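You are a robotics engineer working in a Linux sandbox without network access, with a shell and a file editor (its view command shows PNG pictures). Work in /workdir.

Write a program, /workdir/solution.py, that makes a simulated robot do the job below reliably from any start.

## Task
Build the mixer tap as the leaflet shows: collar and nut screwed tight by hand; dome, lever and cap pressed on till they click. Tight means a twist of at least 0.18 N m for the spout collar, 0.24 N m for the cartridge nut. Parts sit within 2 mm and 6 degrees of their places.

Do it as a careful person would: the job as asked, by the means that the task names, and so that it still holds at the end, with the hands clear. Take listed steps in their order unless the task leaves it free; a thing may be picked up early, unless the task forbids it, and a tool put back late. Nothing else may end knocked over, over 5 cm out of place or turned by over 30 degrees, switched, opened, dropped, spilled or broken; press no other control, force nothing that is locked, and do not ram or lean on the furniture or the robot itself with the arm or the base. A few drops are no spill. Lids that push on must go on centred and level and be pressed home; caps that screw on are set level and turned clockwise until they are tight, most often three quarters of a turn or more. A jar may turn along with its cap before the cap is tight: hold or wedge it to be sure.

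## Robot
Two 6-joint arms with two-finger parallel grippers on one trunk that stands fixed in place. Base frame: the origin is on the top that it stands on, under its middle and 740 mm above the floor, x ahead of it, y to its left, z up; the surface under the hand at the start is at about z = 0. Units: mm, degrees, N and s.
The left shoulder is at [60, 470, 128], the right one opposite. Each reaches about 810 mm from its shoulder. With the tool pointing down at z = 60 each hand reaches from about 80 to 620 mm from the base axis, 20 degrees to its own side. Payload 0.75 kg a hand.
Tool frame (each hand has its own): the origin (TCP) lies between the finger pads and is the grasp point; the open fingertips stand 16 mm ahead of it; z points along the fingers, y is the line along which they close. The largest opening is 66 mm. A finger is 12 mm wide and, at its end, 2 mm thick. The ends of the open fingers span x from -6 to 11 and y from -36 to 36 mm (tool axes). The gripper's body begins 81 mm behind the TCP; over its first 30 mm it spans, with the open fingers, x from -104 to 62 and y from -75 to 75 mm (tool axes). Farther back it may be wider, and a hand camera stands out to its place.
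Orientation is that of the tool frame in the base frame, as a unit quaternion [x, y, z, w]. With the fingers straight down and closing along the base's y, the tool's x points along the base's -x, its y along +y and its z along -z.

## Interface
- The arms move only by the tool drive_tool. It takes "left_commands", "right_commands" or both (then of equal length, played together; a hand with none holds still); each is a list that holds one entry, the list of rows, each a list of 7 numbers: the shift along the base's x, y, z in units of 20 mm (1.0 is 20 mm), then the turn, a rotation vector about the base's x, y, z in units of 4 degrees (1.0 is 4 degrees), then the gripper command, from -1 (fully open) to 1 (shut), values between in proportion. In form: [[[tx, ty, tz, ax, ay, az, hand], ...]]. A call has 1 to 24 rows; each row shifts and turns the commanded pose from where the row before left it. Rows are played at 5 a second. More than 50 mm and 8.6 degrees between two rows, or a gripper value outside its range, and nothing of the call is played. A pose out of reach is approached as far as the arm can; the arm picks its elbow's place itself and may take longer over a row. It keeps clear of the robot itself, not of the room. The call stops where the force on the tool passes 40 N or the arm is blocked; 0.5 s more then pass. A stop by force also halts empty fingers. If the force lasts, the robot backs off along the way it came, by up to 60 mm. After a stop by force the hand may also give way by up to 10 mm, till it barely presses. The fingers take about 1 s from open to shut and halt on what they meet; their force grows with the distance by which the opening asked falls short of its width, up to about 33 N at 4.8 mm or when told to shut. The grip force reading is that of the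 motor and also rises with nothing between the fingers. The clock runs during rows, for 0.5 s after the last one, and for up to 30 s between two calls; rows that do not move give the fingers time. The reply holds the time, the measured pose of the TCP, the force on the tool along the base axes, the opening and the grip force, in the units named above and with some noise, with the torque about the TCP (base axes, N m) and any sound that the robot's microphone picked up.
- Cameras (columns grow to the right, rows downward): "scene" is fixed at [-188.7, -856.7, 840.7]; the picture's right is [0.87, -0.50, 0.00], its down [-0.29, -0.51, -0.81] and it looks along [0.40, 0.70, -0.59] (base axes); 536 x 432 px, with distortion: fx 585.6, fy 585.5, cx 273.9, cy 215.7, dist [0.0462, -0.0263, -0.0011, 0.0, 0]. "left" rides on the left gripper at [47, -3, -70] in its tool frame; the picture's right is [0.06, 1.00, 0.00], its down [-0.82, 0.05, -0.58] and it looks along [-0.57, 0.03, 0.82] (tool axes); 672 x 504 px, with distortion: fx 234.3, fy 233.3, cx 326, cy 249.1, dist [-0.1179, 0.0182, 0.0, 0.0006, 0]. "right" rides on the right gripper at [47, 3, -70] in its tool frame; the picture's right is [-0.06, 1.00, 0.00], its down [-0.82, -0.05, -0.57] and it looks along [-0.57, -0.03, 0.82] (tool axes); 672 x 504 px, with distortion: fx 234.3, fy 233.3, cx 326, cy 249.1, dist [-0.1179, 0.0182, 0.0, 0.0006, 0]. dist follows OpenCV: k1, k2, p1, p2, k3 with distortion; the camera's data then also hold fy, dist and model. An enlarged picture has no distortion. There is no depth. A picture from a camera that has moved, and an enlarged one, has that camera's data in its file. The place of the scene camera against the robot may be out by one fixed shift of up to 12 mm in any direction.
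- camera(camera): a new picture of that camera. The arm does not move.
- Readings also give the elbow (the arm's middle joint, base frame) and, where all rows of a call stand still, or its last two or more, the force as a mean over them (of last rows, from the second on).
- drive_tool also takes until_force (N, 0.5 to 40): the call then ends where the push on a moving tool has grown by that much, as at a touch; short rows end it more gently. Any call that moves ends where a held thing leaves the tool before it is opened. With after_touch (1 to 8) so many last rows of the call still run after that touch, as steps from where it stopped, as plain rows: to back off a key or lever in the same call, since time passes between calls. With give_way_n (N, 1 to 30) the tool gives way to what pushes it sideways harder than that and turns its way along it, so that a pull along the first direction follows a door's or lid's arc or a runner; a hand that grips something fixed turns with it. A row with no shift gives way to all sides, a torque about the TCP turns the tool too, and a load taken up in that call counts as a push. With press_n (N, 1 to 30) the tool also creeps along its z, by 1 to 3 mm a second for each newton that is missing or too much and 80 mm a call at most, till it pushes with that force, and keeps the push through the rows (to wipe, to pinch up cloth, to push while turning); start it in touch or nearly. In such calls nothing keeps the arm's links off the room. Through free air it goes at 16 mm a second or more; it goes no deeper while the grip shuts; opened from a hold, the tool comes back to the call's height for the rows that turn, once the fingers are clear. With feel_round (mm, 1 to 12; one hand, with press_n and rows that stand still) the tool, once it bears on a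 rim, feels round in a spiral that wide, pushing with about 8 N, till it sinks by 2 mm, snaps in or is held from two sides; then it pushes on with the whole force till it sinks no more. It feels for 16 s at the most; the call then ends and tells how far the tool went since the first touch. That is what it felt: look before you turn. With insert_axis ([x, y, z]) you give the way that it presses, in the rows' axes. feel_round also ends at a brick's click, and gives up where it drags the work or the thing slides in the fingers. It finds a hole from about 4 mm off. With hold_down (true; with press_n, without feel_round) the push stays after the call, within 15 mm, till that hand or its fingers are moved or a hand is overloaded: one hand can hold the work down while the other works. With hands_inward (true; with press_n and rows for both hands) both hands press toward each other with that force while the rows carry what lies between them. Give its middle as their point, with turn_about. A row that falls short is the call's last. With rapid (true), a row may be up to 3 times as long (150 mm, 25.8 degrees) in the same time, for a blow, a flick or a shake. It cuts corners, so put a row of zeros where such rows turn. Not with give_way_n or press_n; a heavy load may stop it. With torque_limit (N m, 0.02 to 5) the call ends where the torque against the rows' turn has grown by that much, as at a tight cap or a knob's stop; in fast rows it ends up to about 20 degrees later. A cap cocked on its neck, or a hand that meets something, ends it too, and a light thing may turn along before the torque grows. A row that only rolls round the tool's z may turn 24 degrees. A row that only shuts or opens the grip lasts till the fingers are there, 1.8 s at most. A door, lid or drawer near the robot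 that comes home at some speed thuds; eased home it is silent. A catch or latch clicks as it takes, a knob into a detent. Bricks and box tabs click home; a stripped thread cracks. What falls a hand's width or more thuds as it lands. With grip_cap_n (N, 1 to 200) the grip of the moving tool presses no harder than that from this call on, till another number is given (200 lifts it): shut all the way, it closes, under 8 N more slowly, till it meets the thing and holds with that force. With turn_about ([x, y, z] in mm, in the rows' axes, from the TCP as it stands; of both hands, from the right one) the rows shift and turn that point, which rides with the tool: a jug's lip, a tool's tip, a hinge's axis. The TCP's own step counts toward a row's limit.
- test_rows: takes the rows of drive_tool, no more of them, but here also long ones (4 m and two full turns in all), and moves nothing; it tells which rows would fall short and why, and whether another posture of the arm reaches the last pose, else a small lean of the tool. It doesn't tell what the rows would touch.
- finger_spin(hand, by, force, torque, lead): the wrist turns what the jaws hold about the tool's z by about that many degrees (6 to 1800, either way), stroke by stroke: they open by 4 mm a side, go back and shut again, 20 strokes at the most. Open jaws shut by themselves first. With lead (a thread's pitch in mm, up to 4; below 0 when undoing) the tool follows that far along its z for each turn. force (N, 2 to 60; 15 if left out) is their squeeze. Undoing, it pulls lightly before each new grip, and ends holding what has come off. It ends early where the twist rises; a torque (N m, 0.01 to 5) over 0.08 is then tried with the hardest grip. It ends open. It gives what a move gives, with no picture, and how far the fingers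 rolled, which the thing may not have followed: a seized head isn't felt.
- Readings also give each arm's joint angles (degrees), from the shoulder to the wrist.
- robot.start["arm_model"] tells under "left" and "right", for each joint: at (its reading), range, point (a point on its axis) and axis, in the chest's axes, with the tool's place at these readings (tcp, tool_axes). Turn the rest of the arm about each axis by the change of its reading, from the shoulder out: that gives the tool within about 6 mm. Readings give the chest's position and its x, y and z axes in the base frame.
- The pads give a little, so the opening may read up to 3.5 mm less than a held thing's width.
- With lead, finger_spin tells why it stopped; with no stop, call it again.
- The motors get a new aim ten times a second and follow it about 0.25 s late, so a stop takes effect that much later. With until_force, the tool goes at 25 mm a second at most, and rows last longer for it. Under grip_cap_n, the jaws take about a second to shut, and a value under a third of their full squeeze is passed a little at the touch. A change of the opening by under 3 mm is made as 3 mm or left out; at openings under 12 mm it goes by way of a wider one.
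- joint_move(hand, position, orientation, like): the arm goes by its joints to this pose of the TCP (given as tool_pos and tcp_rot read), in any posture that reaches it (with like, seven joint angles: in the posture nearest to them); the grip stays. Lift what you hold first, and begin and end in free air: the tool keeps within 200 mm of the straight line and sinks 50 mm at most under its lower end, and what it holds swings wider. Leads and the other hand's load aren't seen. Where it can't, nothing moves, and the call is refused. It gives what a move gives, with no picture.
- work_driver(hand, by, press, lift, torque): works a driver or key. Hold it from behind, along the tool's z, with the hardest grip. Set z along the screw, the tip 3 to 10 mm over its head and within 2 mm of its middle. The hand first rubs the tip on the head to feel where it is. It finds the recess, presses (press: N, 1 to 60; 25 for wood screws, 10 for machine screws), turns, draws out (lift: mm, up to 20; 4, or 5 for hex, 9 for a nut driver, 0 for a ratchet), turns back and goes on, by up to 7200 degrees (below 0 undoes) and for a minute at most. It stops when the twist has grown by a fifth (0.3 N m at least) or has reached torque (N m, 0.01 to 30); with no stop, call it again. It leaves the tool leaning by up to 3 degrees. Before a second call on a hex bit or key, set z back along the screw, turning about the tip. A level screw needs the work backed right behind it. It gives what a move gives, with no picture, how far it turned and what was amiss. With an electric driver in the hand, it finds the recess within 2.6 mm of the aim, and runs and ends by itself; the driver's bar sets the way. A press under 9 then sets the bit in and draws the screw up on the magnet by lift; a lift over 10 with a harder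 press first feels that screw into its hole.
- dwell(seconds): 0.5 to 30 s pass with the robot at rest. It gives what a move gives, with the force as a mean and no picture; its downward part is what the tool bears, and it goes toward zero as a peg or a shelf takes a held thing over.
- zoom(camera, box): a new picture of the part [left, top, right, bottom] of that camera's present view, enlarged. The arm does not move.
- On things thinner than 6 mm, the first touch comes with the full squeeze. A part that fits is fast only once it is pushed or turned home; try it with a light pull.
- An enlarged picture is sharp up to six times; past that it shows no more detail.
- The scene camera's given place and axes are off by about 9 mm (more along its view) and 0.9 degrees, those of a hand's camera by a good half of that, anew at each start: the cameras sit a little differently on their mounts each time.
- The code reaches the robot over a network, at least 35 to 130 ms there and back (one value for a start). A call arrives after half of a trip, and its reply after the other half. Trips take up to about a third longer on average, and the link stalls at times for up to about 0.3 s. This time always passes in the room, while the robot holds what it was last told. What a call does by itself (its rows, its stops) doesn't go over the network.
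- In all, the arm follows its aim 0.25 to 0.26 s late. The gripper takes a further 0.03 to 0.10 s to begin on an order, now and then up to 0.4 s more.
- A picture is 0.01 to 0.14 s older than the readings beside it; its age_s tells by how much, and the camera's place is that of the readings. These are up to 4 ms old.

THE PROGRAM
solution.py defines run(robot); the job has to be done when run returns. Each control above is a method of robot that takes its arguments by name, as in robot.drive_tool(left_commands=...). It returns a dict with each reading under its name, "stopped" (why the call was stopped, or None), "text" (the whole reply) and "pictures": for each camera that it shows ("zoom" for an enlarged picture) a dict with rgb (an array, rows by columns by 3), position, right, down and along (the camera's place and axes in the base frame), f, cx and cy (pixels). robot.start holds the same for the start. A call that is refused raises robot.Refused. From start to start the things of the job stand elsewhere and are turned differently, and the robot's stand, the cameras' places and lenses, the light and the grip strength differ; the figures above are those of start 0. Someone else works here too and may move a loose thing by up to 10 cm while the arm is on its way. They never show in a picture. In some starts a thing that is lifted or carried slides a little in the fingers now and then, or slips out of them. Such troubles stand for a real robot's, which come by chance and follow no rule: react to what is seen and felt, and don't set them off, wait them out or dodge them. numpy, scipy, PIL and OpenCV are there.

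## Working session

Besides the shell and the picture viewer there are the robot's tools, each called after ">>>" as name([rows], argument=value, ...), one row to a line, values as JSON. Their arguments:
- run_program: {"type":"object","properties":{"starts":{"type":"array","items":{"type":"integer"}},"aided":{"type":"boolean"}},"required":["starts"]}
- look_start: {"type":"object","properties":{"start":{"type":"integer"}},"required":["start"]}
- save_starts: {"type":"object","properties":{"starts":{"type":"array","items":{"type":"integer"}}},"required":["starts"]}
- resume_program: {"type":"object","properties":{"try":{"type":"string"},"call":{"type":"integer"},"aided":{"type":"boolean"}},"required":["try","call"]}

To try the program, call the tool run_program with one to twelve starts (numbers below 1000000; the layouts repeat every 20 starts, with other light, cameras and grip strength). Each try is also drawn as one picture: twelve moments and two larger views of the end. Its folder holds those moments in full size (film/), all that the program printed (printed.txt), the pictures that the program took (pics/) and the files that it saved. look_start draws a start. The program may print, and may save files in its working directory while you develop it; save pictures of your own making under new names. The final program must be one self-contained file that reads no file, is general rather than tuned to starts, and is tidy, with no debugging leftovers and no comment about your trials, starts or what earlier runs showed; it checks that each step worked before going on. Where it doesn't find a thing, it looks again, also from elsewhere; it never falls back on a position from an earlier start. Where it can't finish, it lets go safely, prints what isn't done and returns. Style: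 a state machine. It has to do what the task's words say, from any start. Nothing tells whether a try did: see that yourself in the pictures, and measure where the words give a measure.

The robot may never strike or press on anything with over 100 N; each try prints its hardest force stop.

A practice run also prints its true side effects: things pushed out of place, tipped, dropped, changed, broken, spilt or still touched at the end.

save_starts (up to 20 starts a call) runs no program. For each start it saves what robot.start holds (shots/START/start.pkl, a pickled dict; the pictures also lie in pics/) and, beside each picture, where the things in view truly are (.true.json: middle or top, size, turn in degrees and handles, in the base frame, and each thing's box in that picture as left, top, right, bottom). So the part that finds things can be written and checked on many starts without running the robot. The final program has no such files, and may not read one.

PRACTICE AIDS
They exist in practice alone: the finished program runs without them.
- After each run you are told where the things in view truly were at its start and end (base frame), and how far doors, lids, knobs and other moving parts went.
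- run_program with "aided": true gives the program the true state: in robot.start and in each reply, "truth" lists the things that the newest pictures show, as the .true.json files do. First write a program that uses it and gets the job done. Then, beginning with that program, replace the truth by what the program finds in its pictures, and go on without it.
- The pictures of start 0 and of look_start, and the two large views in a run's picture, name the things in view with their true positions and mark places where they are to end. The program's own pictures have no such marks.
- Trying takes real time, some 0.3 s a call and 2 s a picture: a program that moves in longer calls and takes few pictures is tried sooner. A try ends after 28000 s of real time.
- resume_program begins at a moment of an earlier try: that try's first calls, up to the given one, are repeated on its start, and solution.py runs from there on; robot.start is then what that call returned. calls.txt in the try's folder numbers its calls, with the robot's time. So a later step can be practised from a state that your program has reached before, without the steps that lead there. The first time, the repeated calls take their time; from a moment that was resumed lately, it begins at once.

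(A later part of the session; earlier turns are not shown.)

```bash
cd /workdir && ls -la . src exp runs && cat build.sh && wc -l src/*.py exp/*.py
```

```text
.:
total 7048
drwxr-xr-x 10 agent agent    4096 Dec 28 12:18 .
drwxr-xr-x 22 root  root     4096 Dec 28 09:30 ..
drwxr-xr-x  2 agent agent    4096 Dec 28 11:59 __pycache__
-rwxr-xr-x  1 agent agent     244 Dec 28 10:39 build.sh
-rw-r--r--  1 agent agent    3822 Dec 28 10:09 cal.py
-rw-r--r--  1 agent agent     673 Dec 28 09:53 cal2.py
-rw-r--r--  1 agent agent    1490 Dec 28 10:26 cal3.py
-rw-r--r--  1 agent agent    1997 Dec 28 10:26 cal4.py
-rw-r--r--  1 agent agent  326108 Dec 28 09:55 cal_005_start1.pkl
-rw-r--r--  1 agent agent 1253947 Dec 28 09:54 cal_006_start0.pkl
-rw-r--r--  1 agent agent 1249924 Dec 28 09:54 cal_006_start3.pkl
-rw-r--r--  1 agent agent 1076919 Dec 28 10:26 cal_008_start1.pkl
-rw-r--r--  1 agent agent 1094439 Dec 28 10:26 cal_008_start5.pkl
-rw-r--r--  1 agent agent     129 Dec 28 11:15 dry.py
-rw-r--r--  1 agent agent    3960 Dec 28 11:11 dv.py
-rw-r--r--  1 agent agent    1326 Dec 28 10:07 dyn.py
-rw-r--r--  1 agent agent     670 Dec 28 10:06 dyn2.py
-rw-r--r--  1 agent agent     839 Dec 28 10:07 dyn3.py
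-rw-r--r--  1 agent agent    1257 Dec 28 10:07 dyn4.py
-rw-r--r--  1 agent agent    1588 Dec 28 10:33 dyn5.py
-rw-r--r--  1 agent agent    1595 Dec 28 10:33 dyn6.py
drwxr-xr-x  2 agent agent    4096 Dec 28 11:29 exp
-rw-r--r--  1 agent agent    2236 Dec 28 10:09 geo.py
-rw-r--r--  1 agent agent    2149 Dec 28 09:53 kin.py
-rw-r--r--  1 agent agent    1133 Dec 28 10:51 lagdump.py
-rw-r--r--  1 agent agent  234662 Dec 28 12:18 lagsets.pkl
-rw-r--r--  1 agent agent    2069 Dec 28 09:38 lib0.py
-rw-r--r--  1 agent agent    2102 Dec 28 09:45 lib1.py
-rw-r--r--  1 agent agent 1460418 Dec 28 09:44 map0.pkl
-rw-r--r--  1 agent agent    1816 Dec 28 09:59 meas.py
-rw-r--r--  1 agent agent     566 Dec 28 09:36 mont.py
-rw-r--r--  1 agent agent     819 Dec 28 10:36 mounts.pkl
-rw-r--r--  1 agent agent    1703 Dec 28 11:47 off.py
drwxr-xr-x  2 agent agent    4096 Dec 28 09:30 pics
drwxr-xr-x 24 agent agent    4096 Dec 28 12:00 runs
drwxr-xr-x 22 agent agent    4096 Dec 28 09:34 shots
-rw-r--r--  1 agent agent  228370 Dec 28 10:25 slab1.pkl
-rw-r--r--  1 agent agent   66932 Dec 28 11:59 solution.py
drwxr-xr-x  2 agent agent    4096 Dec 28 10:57 src
drwxr-xr-x  3 agent agent    4096 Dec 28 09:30 start0
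-rw-r--r--  1 agent agent     712 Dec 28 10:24 t1.py
-rw-r--r--  1 agent agent    2348 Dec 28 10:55 t10.py
-rw-r--r--  1 agent agent     321 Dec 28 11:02 t11.py
-rw-r--r--  1 agent agent     834 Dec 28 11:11 t12.py
-rw-r--r--  1 agent agent    1991 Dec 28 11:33 t13.py
-rw-r--r--  1 agent agent    1727 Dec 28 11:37 t14.py
-rw-r--r--  1 agent agent    1885 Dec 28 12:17 t15.py
-rw-r--r--  1 agent agent    1364 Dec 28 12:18 t16.py
-rw-r--r--  1 agent agent     923 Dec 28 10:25 t2.py
-rw-r--r--  1 agent agent    1107 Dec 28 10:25 t3.py
-rw-r--r--  1 agent agent     416 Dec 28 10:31 t4.py
-rw-r--r--  1 agent agent    1877 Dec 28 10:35 t5.py
-rw-r--r--  1 agent agent    1576 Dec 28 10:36 t6.py
-rw-r--r--  1 agent agent     578 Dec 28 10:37 t7.py
-rw-r--r--  1 agent agent    1119 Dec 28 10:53 t8.py
-rw-r--r--  1 agent agent    1580 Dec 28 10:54 t9.py
drwxr-xr-x  2 agent agent    4096 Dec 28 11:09 v

exp:
total 36
drwxr-xr-x  2 agent agent 4096 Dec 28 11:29 .
drwxr-xr-x 10 agent agent 4096 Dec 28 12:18 ..
-rw-r--r--  1 agent agent 7750 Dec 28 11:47 common.py
-rw-r--r--  1 agent agent 2216 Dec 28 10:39 e1.py
-rw-r--r--  1 agent agent  548 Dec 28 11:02 e2.py
-rw-r--r--  1 agent agent  783 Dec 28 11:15 e3.py
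-rw-r--r--  1 agent agent  754 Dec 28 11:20 e4.py
-rw-r--r--  1 agent agent 1157 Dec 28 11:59 e5.py

runs:
total 96
drwxr-xr-x 24 agent agent 4096 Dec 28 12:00 .
drwxr-xr-x 10 agent agent 4096 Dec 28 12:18 ..
drwxr-xr-x  4 agent agent 4096 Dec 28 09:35 002_start0
drwxr-xr-x  4 agent agent 4096 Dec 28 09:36 003_start0
drwxr-xr-x  4 agent agent 4096 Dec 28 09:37 004_start0
drwxr-xr-x  4 agent agent 4096 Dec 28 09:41 005_start0
drwxr-xr-x  4 agent agent 4096 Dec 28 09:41 005_start1
drwxr-xr-x  4 agent agent 4096 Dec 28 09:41 005_start3
drwxr-xr-x  4 agent agent 4096 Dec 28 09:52 006_start0
drwxr-xr-x  4 agent agent 4096 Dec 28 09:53 006_start3
drwxr-xr-x  4 agent agent 4096 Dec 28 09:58 007_start0
drwxr-xr-x  4 agent agent 4096 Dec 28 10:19 008_start1
drwxr-xr-x  4 agent agent 4096 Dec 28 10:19 008_start5
drwxr-xr-x  4 agent agent 4096 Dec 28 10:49 009_start0
drwxr-xr-x  4 agent agent 4096 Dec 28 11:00 010_start0
drwxr-xr-x  4 agent agent 4096 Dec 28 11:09 011_start0
drwxr-xr-x  4 agent agent 4096 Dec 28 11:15 012_start0
drwxr-xr-x  4 agent agent 4096 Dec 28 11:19 013_start0
drwxr-xr-x  4 agent agent 4096 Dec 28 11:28 014_start0
drwxr-xr-x  4 agent agent 4096 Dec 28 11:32 015_start0
drwxr-xr-x  4 agent agent 4096 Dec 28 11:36 016_start0
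drwxr-xr-x  4 agent agent 4096 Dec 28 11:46 017_start0
drwxr-xr-x  4 agent agent 4096 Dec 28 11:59 018_start0
drwxr-xr-x  4 agent agent 4096 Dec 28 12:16 019_start0

src:
total 88
drwxr-xr-x  2 agent agent  4096 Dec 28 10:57 .
drwxr-xr-x 10 agent agent  4096 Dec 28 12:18 ..
-rw-r--r--  1 agent agent  6511 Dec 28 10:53 a_base.py
-rw-r--r--  1 agent agent  8761 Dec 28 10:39 b_slab.py
-rw-r--r--  1 agent agent  2656 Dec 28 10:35 c_chain.py
-rw-r--r--  1 agent agent  4251 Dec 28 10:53 d_room.py
-rw-r--r--  1 agent agent 13641 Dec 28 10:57 e_arm.py
-rw-r--r--  1 agent agent  3227 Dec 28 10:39 f_survey.py
-rw-r--r--  1 agent agent  8596 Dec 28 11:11 g_shape.py
-rw-r--r--  1 agent agent  2786 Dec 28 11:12 h_parts.py
-rw-r--r--  1 agent agent  3409 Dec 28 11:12 j_handle.py
-rw-r--r--  1 agent agent  4187 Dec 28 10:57 z_dev.py
#!/bin/sh
# build.sh [experiment.py]: with an argument builds a development version
cd /workdir
if [ -n "$1" ]; then cat src/[a-y]_*.py src/z_dev.py "$@" > solution.py; else cat src/[a-y]_*.py > solution.py; fi
python -m py_compile solution.py
  199 src/a_base.py
  174 src/b_slab.py
   63 src/c_chain.py
  104 src/d_room.py
  280 src/e_arm.py
   77 src/f_survey.py
  146 src/g_shape.py
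   55 src/h_parts.py
   71 src/j_handle.py
   73 src/z_dev.py
  108 exp/common.py
   32 exp/e1.py
    8 exp/e2.py
   11 exp/e3.py
    9 exp/e4.py
   18 exp/e5.py
 1428 total
```

```bash
cd /workdir && cat src/a_base.py src/b_slab.py src/c_chain.py src/d_room.py
```

```text
"""Builds the mixer tap with two soft arms, by sight.

All places are in the tap's frame: the origin is on the table under the column's axis, z is up,
the red and blue dots lie toward -x and the red one toward +y. Units are mm and degrees.
"""
import cv2
import numpy as np
from scipy.ndimage import gaussian_filter1d, maximum_filter1d

X, Y, Z = np.eye(3)


class Setback(Exception):
    """A step did not work out; the state machine decides how to go on."""


# ---------------------------------------------------------------- poses

def unit(v):
    v = np.asarray(v, float)
    return v / (np.linalg.norm(v, axis=-1, keepdims=True) + 1e-12)


def size(v):
    return float(np.linalg.norm(v))


def wrap(angle):
    return (angle + 180.0) % 360.0 - 180.0


def heading(v):
    return float(np.degrees(np.arctan2(v[1], v[0])))


def along(angle):
    return np.array([np.cos(np.radians(angle)), np.sin(np.radians(angle)), 0.0])


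def between(a, b):
    return float(np.degrees(np.arccos(np.clip(unit(a) @ unit(b), -1, 1))))


def rot(vector):
    return cv2.Rodrigues(np.radians(np.asarray(vector, float)))[0]


def rotvec(R):
    skew = np.array([R[2, 1] - R[1, 2], R[0, 2] - R[2, 0], R[1, 0] - R[0, 1]]) / 2
    if np.trace(R) < -0.99:
        return np.degrees(cv2.Rodrigues(np.ascontiguousarray(R))[0].ravel())
    return unit(skew) * np.degrees(np.arctan2(size(skew), (np.trace(R) - 1) / 2))


def squared_up(M):
    u, _, vt = np.linalg.svd(M)
    return u @ vt


def quaternion_matrix(quaternion):
    v, w = np.array(quaternion[:3], float), quaternion[3]
    return rot(unit(v) * 2 * np.degrees(np.arctan2(size(v), w)))


def pose(place=(0, 0, 0), R=np.eye(3)):
    T = np.eye(4)
    T[:3, :3], T[:3, 3] = R, place
    return T


def inverse(T):
    return pose(-T[:3, :3].T @ T[:3, 3], T[:3, :3].T)


def carry(T, points):
    return np.asarray(points, float) @ T[:3, :3].T + T[:3, 3]


def gap(goal, now):
    """The shift and the turn that take one pose to another."""
    return np.r_[goal[:3, 3] - now[:3, 3], rotvec(goal[:3, :3] @ now[:3, :3].T)]


def moved(T, step):
    return pose(T[:3, 3] + step[:3], rot(step[3:]) @ T[:3, :3])


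def shifted(T, shift):
    return pose(T[:3, 3] + shift, T[:3, :3])


def raised(T, height):
    return shifted(T, height * Z)


def turned(T, vector, about):
    R = rot(vector)
    return pose(about + R @ (T[:3, 3] - about), R @ T[:3, :3])


def hand_axes(yaw, lean):
    """Tool axes with level jaws, the fingers leaning from straight down toward the heading yaw."""
    return rot(yaw * Z) @ rot(-lean * Y) @ np.diag([-1.0, 1.0, -1.0])


def solve(A, b, prior):
    """Least squares, with each unknown drawn toward zero by its prior weight."""
    return np.linalg.solve(A.T @ A + np.diag(np.square(prior) * np.ones(A.shape[1])), A.T @ b)


def linearised(function, x):
    """A function's values at x, and their slopes."""
    now = function(x)
    return now, np.stack([(function(x + 1e-3 * e) - now) * 1e3 for e in np.eye(len(x))], 1)


def descend(misses, prior, softness):
    """Finds the unknowns that make the misses small; misses beyond the softness count for less."""
    x = np.zeros(len(prior))
    for soft in softness:
        now, slopes = linearised(misses, x)
        weight = 1 / np.sqrt(1 + (now / soft) ** 2)
        x = solve(slopes * weight[:, None], (slopes @ x - now) * weight, prior)
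    return x


# ---------------------------------------------------------------- pictures

class View:
    """One picture, with its camera's lens and best known pose."""

    def __init__(self, picture, T):
        self.rgb = np.ascontiguousarray(picture["rgb"])
        self.grey = cv2.cvtColor(self.rgb, cv2.COLOR_RGB2GRAY).astype(np.float32)
        self.tones = np.log(self.rgb.astype(np.float32) + 30)
        self.f = np.array([picture["f"], picture.get("fy", picture["f"])])
        self.c = np.array([picture["cx"], picture["cy"]]) - 0.5
        self.dist = np.array(picture.get("dist", np.zeros(5)), float)
        self.T = T
        self.free = np.ones(self.grey.shape, np.uint8)
        self.arm = self.q = None

    @property
    def eye(self):
        return self.T[:3, 3]

    def _bend(self, x, y):
        k1, k2, p1, p2, k3 = self.dist
        r2 = x * x + y * y
        return (1 + r2 * (k1 + r2 * (k2 + r2 * k3)),
                2 * p1 * x * y + p2 * (r2 + 2 * x * x), p1 * (r2 + 2 * y * y) + 2 * p2 * x * y)

    def pixels(self, points, T=None):
        T = self.T if T is None else T
        P = (np.asarray(points, float) - T[:3, 3]) @ T[:3, :3]
        depth = np.maximum(P[..., 2], 0.2 * np.hypot(P[..., 0], P[..., 1]) + 1e-6)
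        x, y = P[..., 0] / depth, P[..., 1] / depth
        gain, dx, dy = self._bend(x, y)
        return np.stack([x * gain + dx, y * gain + dy], -1) * self.f + self.c

    def rays(self, pixels):
        seen = (np.asarray(pixels, float) - self.c) / self.f
        x, y = seen[..., 0], seen[..., 1]
        for _ in range(25):
            gain, dx, dy = self._bend(x, y)
            x, y = (seen[..., 0] - dx) / gain, (seen[..., 1] - dy) / gain
        return unit(np.stack([x, y, np.ones_like(x)], -1) @ self.T[:3, :3].T)

    def on_level(self, pixels, height):
        rays = self.rays(pixels)
        return self.eye + rays * ((height - self.eye[2]) / rays[..., 2])[..., None]

    def read(self, image, pixels, how=cv2.INTER_LINEAR):
        uv = np.asarray(pixels, np.float32)
        grid = uv if uv.ndim == 3 else uv.reshape(1, -1, 2)
        out = cv2.remap(image, np.ascontiguousarray(grid), None, how)
        return out.reshape(uv.shape[:-1] + image.shape[2:])

    def shows(self, pixels):
        """Whether these pixels lie in the picture and clear of the fingers."""
        return self.read(self.free, pixels, cv2.INTER_NEAREST) > 0


def level_grid(x0, x1, y0, y1, height, step):
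    x, y = np.meshgrid(np.arange(x0, x1 + 1e-6, step), np.arange(y0, y1 + 1e-6, step), indexing="ij")
    return np.stack([x, y, np.full_like(x, height)], -1)


def blur(image, sigma):
    return cv2.GaussianBlur(np.asarray(image, np.float32), (0, 0), sigma)


def summit(score):
    """Where a score map peaks, to a fraction of a cell; None if that is on its border."""
    i, j = np.unravel_index(score.argmax(), score.shape)
    if not (0 < i < score.shape[0] - 1 and 0 < j < score.shape[1] - 1):
        return None
    row, column = score[i - 1:i + 2, j], score[i, j - 1:j + 2]
    return np.array([i, j]) + [(s[0] - s[2]) / (2 * (s[0] - 2 * s[1] + s[2]) - 1e-9) for s in (row, column)]


# ---------------------------------------------------------------- the granite slab as a landmark

SLAB_TOP = 50.0
SLAB_HALF = np.array([75.0, 85.0])
DOTS = np.array([[-45.0, 50.0, SLAB_TOP], [-45.0, -50.0, SLAB_TOP]])
DOT_RADIUS = 8.0


def dot_colours(rgb):
    """How red and how blue each pixel is."""
    r, g, b = np.moveaxis(rgb.astype(np.float32), -1, 0)
    total = r + g + b + 30
    return (r - 2 * g + b) / total, (b - r) / total


def find_dots(view, around, reach):
    """The pixels of the red and the blue dot, searched for round a place; None if not both show."""
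    grid = level_grid(around[0] - reach, around[0] + reach, around[1] - reach, around[1] + reach, SLAB_TOP, 1.0)
    pixels = view.pixels(grid)
    colours = dot_colours(view.read(view.rgb, pixels))
    grey = view.read(view.grey, pixels)
    speckle = blur(np.abs(grey - blur(grey, 3)) / (blur(grey, 3) + 20), 10)
    found = []
    for colour in colours:
        score = blur(colour, 4) - blur(colour, 12)
        peaks = np.argwhere((score == cv2.dilate(score, np.ones((15, 15)))) & (score > 0.04))
        found.append([(score[tuple(p)], p) for p in peaks])
    pairs = [(min(a, b) * speckle[tuple((p + q) // 2)], p, q) for a, p in found[0] for b, q in found[1]
             if abs(size(p - q) - 100) < 16 and speckle[tuple((p + q) // 2)] > 0.04]
    if not pairs:
        return None
    middles = []
    for which, cell in enumerate(max(pairs, key=lambda pair: pair[0])[1:]):
        middle = grid[tuple(cell)]
        for _ in range(2):
            patch = middle + level_grid(-13, 13, -13, 13, 0, 0.25)
            pixels = view.pixels(patch)
            if not view.shows(pixels[20:-20, 20:-20]).all():
                return None
            r, g, b = np.moveaxis(view.read(view.rgb.astype(np.float32), pixels), -1, 0)
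            colour, radius = b - r if which else r - g, np.linalg.norm(patch - middle, axis=-1)
            inner, outer = np.median(colour[radius < 5]), np.median(colour[radius > 11])
            weight = np.clip(((colour - outer) / (inner - outer + 1e-6) - 0.3) / 0.4, 0, 1) * (radius < 12)
            if not 0.6 < weight.sum() / 16 / (np.pi * DOT_RADIUS ** 2) < 1.5:
                return None
            middle = (patch * weight[..., None]).sum((0, 1)) / weight.sum()
        middles.append(middle)
    return view.pixels(middles)


def fit_camera(view, points, pixels, prior):
    """Moves the view's camera till the points fall on their pixels; gives the misses in pixels."""
    step = descend(lambda x: (view.pixels(points, moved(view.T, x)) - pixels).ravel(),
                   np.repeat(prior, 3), (np.inf, 2.0, 1.0, 0.5, 0.3))
    view.T = moved(view.T, step)
    return np.linalg.norm(pixels - view.pixels(points), axis=1)


class Slab:
    """A map of the slab's speckles, learned at the start, that tells where a camera truly is."""

    CELL = 0.75

    def __init__(self):
        self.grid = level_grid(-SLAB_HALF[0], SLAB_HALF[0], -SLAB_HALF[1], SLAB_HALF[1], SLAB_TOP, self.CELL)
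        self.image = self.known = None

    @staticmethod
    def _speckles(view, grid):
        grey = view.read(view.grey, view.pixels(grid), cv2.INTER_CUBIC)
        grey = grey - blur(grey, 6)
        return grey / np.sqrt(blur(grey * grey, 6) + 9)

    def _open_to(self, view):
        """The cells that neither the fingers nor the column hide."""
        seen = view.shows(view.pixels(self.grid))
        for height in np.arange(SLAB_TOP, min(166, view.eye[2]), 6):
            share = (height - SLAB_TOP) / (view.eye[2] - SLAB_TOP)
            crossing = self.grid + share * (view.eye - self.grid)
            seen &= np.hypot(crossing[..., 0], crossing[..., 1]) > 32 - 6 * (height > 95)
        return seen

    def draw(self, views):
        images = np.array([self._speckles(view, self.grid) for view in views])
        weights = np.array([self._open_to(view) * (view.eye[2] - SLAB_TOP) ** 2
                            / np.linalg.norm(self.grid - view.eye, axis=-1) ** 4 for view in views])
        self.known = weights.sum(0) > 0
        self.image = ((images * weights).sum(0) / (weights.sum(0) + 1e-15)).astype(np.float32)

    def _match(self, view, reach, step, least):
        """Points of the map and the pixels where the view shows them."""
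        half, margin = 12, (reach + 0.01) * self.CELL
        grid = level_grid(-SLAB_HALF[0] - margin, SLAB_HALF[0] + margin,
                          -SLAB_HALF[1] - margin, SLAB_HALF[1] + margin, SLAB_TOP, self.CELL)
        image = self._speckles(view, grid)
        points, seen = [], []
        for i in range(half + 3, self.image.shape[0] - half - 3, step):
            for j in range(half + 3, self.image.shape[1] - half - 3, step):
                rows, columns = slice(i - half, i + half + 1), slice(j - half, j + half + 1)
                if not self.known[rows, columns].all():
                    continue
                window = image[i - half:i + half + 1 + 2 * reach, j - half:j + half + 1 + 2 * reach]
                score = cv2.matchTemplate(window, self.image[rows, columns], cv2.TM_CCOEFF_NORMED)
                peak = summit(score) if score.max() > least else None
                if peak is not None:
                    points.append(self.grid[i, j])
                    seen.append(grid[i, j] + np.r_[peak, 0] * self.CELL)
        return np.reshape(points, (-1, 3)), np.reshape(seen, (-1, 3))

    def locate(self, view, reach=12):
        """Corrects the view's pose; gives the matched points and pixels, or None if too few show."""
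        guess = view.T
        points, seen = self._match(view, reach, 16, 0.55)
        if len(points) >= 8:
            _, agree = cv2.estimateAffine2D(points[:, :2].copy(), seen[:, :2].copy(), ransacReprojThreshold=2.0)
            agree = np.zeros(len(points), bool) if agree is None else agree.ravel() > 0
            points, seen = points[agree], seen[agree]
        for _ in range(2):
            if len(points) >= 8:
                fit_camera(view, points, view.pixels(seen), (0.02, 0.06))
                points, seen = self._match(view, 3, 12, 0.65)
        if len(points) >= 25:
            pixels = view.pixels(seen)
            good = fit_camera(view, points, pixels, (0.005, 0.015)) < 0.5
            if good.sum() >= 25 and np.linalg.svd(points[good] - points[good].mean(0))[1][1] > 100:
                return points[good], pixels[good]
        view.T = guess
        return None

    def learn(self, views):
        """Makes the map from views whose poses are rough, and finds their true poses with it."""
        dots = {view: find_dots(view, DOTS.mean(0), 150) for view in views}
        dots = {view: pixels for view, pixels in dots.items() if pixels is not None}
        for view, pixels in dots.items():
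            fit_camera(view, DOTS, pixels, (0.02, 0.15))
        for first in sorted(dots, key=lambda view: -self._open_to(view).mean() * unit(view.eye - SLAB_TOP * Z)[2]):
            for _ in range(2):
                self.draw([first])
                matches = {view: self.locate(view, 24) for view in dots}
                matches = {view: match for view, match in matches.items() if match is not None}
                if len(matches) < 4 or first not in matches:
                    break
                self._adjust(first, matches, dots)
            else:
                self.draw(list(matches))
                return True
        return False

    @staticmethod
    def _adjust(first, matches, dots):
        """Fits all cameras at once; the map's points stay on the rays of the first one."""
        views = list(matches)
        rays = {view: (matches[view][0] - first.eye) @ first.T[:3, :3] for view in views}

        def misses(view, x):
            T, anchor = moved(view.T, x[:6]), moved(first.T, x[6:])
            ray = rays[view] @ anchor[:3, :3].T
            points = anchor[:3, 3] + ray * ((SLAB_TOP - anchor[2, 3]) / ray[:, 2:])
            return np.r_[view.pixels(points, T) - matches[view][1], view.pixels(DOTS, T) - dots[view]].ravel()

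        for soft in (np.inf, np.inf, 1.0, 0.4, 0.2, 0.2):
            blocks, values = [], []
            for k, view in enumerate(views):
                now, slopes = linearised(lambda x: misses(view, x), np.zeros(12))
                weight = 1 / np.sqrt(1 + (now / soft) ** 2)
                block = np.zeros((len(now), len(views), 6))
                block[:, k] += slopes[:, :6]
                block[:, views.index(first)] += slopes[:, 6:]
                blocks.append(block.reshape(len(now), -1) * weight[:, None])
                values.append(-now * weight)
            for view, step in zip(views, solve(np.vstack(blocks), np.concatenate(values), 0.003).reshape(-1, 6)):
                view.T = moved(view.T, step)


# ---------------------------------------------------------------- kinematics

JOINTS = [0, 1, 3, 4, 5, 6]
REACH = 586.0


def camera_pose(picture):
    return pose(picture["position"], squared_up(np.c_[picture["right"], picture["down"], picture["along"]]))


class Chain:
    """An arm's kinematics, as its motors read them."""

    def __init__(self, start, hand):
        model, chest = start["arm_model"][hand], np.array(start["chest position"])
        self.zero = np.array(model["at"])[JOINTS]
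        self.limits = np.array(model["range"])[JOINTS]
        self.points = np.array(model["point"])[JOINTS] + chest
        self.axes = unit(np.array(model["axis"])[JOINTS])
        self.home = pose(model["tcp"] + chest, squared_up(np.transpose(model["tool_axes"])))

    def frames(self, q):
        """The tool's pose, and a point on each joint's axis with that axis."""
        R, t = np.eye(3), np.zeros(3)
        points, axes = np.empty((6, 3)), np.empty((6, 3))
        for k, vector in enumerate(self.axes * (q - self.zero)[:, None]):
            points[k], axes[k] = R @ self.points[k] + t, R @ self.axes[k]
            R = R @ rot(vector)
            t = points[k] - R @ self.points[k]
        return pose(t, R) @ self.home, points, axes

    def tool(self, q):
        return self.frames(q)[0]

    def slopes(self, q, point=np.zeros(3)):
        """The tool's pose, and how a degree of each joint shifts a point of the tool and turns it."""
        T, points, axes = self.frames(q)
        return T, np.vstack([np.radians(np.cross(axes, carry(T, point) - points)).T, axes.T])

    def joints(self, goal, near):
        """The joint angles for a pose, found from nearby ones; None if there are none."""
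        q = np.array(near, float)
        for _ in range(30):
            T, slopes = self.slopes(q)
            miss = gap(goal, T)
            if size(miss) < 1e-3:
                return q
            step = solve(slopes, miss, 0.01)
            q += step * min(1.0, 25 / np.abs(step).max())
        return None

    def stretch(self, T):
        """How far the wrist is from the shoulder."""
        return size(T[:3, 3] - size(self.home[:3, 3] - self.points[4]) * T[:3, 2] - self.points[1])

    def weight(self, q):
        """The torque that the arm's own weight puts on each joint."""
        T, points, axes = self.frames(q)
        middles = (points[1] + points[2]) / 2, (points[2] + points[4]) / 2, T[:3, 3] - 120 * T[:3, 2]
        return sum((np.cross(middle - points, -newtons * Z) * axes).sum(1) * (np.arange(6) < carried) / 1000
                   for middle, newtons, carried in zip(middles, (5.0, 5.0, 5.0), (2, 3, 6)))


# ---------------------------------------------------------------- keeping clear of things

OPEN = 66.0
BOARD_TOP = 12.0
BOARD_HALF = np.array([160.0, 400.0])
COLUMN_TOP = 163.0


class Solid:
    """A box or a cylinder along its own z."""

    def __init__(self, T, half, is_round):
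        self.T, self.half, self.is_round = T, np.array(half, float), is_round

    def placed(self, T):
        return Solid(T @ self.T, self.half, self.is_round)

    def distance(self, points):
        p = np.abs((points - self.T[:3, 3]) @ self.T[:3, :3])
        if self.is_round:
            p = np.stack([np.hypot(p[..., 0], p[..., 1]), p[..., 2]], -1)
        p = p - self.half
        return np.linalg.norm(np.maximum(p, 0), axis=-1) + np.minimum(p.max(-1), 0)

    def lines(self, eye):
        """The ends of the straight edges: a box's twelve, or a cylinder's outline from an eye."""
        if self.is_round:
            seen = carry(inverse(self.T), eye)
            angle = np.degrees(np.arccos(min(1.0, self.half[0] / size(seen[:2]))))
            ends = [[self.half[0] * along(heading(seen) + side * angle) + end * self.half[1] * Z for end in (-1, 1)]
                    for side in (-1, 1)]
        else:
            ends = [[np.roll([end, a, b], k) * self.half for end in (-1, 1)]
                    for k in range(3) for a in (-1, 1) for b in (-1, 1)]
        return carry(self.T, ends)

    def skin(self, step=12.0):
        """Points spread over the surface."""
        spans = [np.linspace(-h, h, int(2 * h / step) + 2) for h in self.half]
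        if self.is_round:
            angles = np.linspace(0, 360, int(6.3 * self.half[0] / step) + 6, endpoint=False)
            points = [self.half[0] * along(a) + z * Z for a in angles for z in spans[1]]
        else:
            points = np.stack(np.meshgrid(*spans), -1).reshape(-1, 3)
            points = points[(np.abs(points) == self.half).any(1)]
        return carry(self.T, points)


def box(low, high):
    return Solid(pose(np.add(low, high) / 2), np.subtract(high, low) / 2, False)


def drum(radius, bottom, top):
    return Solid(pose((bottom + top) / 2 * Z), [radius, (top - bottom) / 2], True)


def upright_to(axis):
    """The least turn that takes z to this axis."""
    return rot(unit(np.cross(Z, axis) + 1e-9 * X) * between(Z, axis))


def rod(radius, a, b):
    run = np.subtract(b, a)
    return Solid(pose(np.add(a, b) / 2, upright_to(run)), [radius, size(run) / 2], True)


def clearance(points, solids):
    return min((solid.distance(points).min() for solid in solids), default=np.inf)


def finger_section(z, opening):
    """A finger's span in x and y of the tool, at a depth z."""
    back = np.minimum(17.0 - z, 62.0)
    return (-1.5 - 0.39 * back, 8.5 + 0.35 * back,
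            opening / 2 + 0.08 * back, opening / 2 + 3.0 + 0.40 * back)


HAND_BODY = [box([-30, -75, -125], [30, 75, -81]), box([35, -12, -95], [62, 12, -62]),
             box([-104, -28, -150], [-30, 28, -90]), box([-30, -35, -230], [30, 35, -125])]
BODY_POINTS = np.concatenate([solid.skin(22.0) for solid in HAND_BODY])


def hand_points(opening):
    points = []
    for z in (17, 9, 0, -10, -20, -32, -45, -62):
        x0, x1, y0, y1 = finger_section(z, opening)
        points += [[x, side * y, z] for x in (x0, (x0 + x1) / 2, x1) for y in (y0, y1) for side in (-1, 1)]
    return np.vstack([points, BODY_POINTS])


def clear_of_fingers(view, tool, opening, margin):
    """The mask of the pixels that the camera's own hand does not cover."""
    height, width = view.grey.shape
    pixels = np.stack(np.meshgrid(np.arange(1.5, width, 4), np.arange(1.5, height, 4)), -1)
    rays, eye = view.rays(pixels) @ tool[:3, :3], carry(inverse(tool), view.eye)
    covered = rays[..., 2] < 0.16
    for z in np.arange(17.0 + margin, eye[2] + 4, -1.5):
        x, y = np.moveaxis(eye[:2] + rays[..., :2] * (z - eye[2]) / np.maximum(rays[..., 2:], 0.16), -1, 0)
        x0, x1, y0, y1 = finger_section(min(z, 17.0), opening)
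        covered |= (x > x0 - margin) & (x < x1 + margin) & (np.abs(y) > y0 - margin) & (np.abs(y) < y1 + margin)
    free = cv2.resize((~covered).astype(np.uint8), (width, height), interpolation=cv2.INTER_NEAREST)
    return cv2.erode(free, np.ones((5, 5)), borderValue=0)
```

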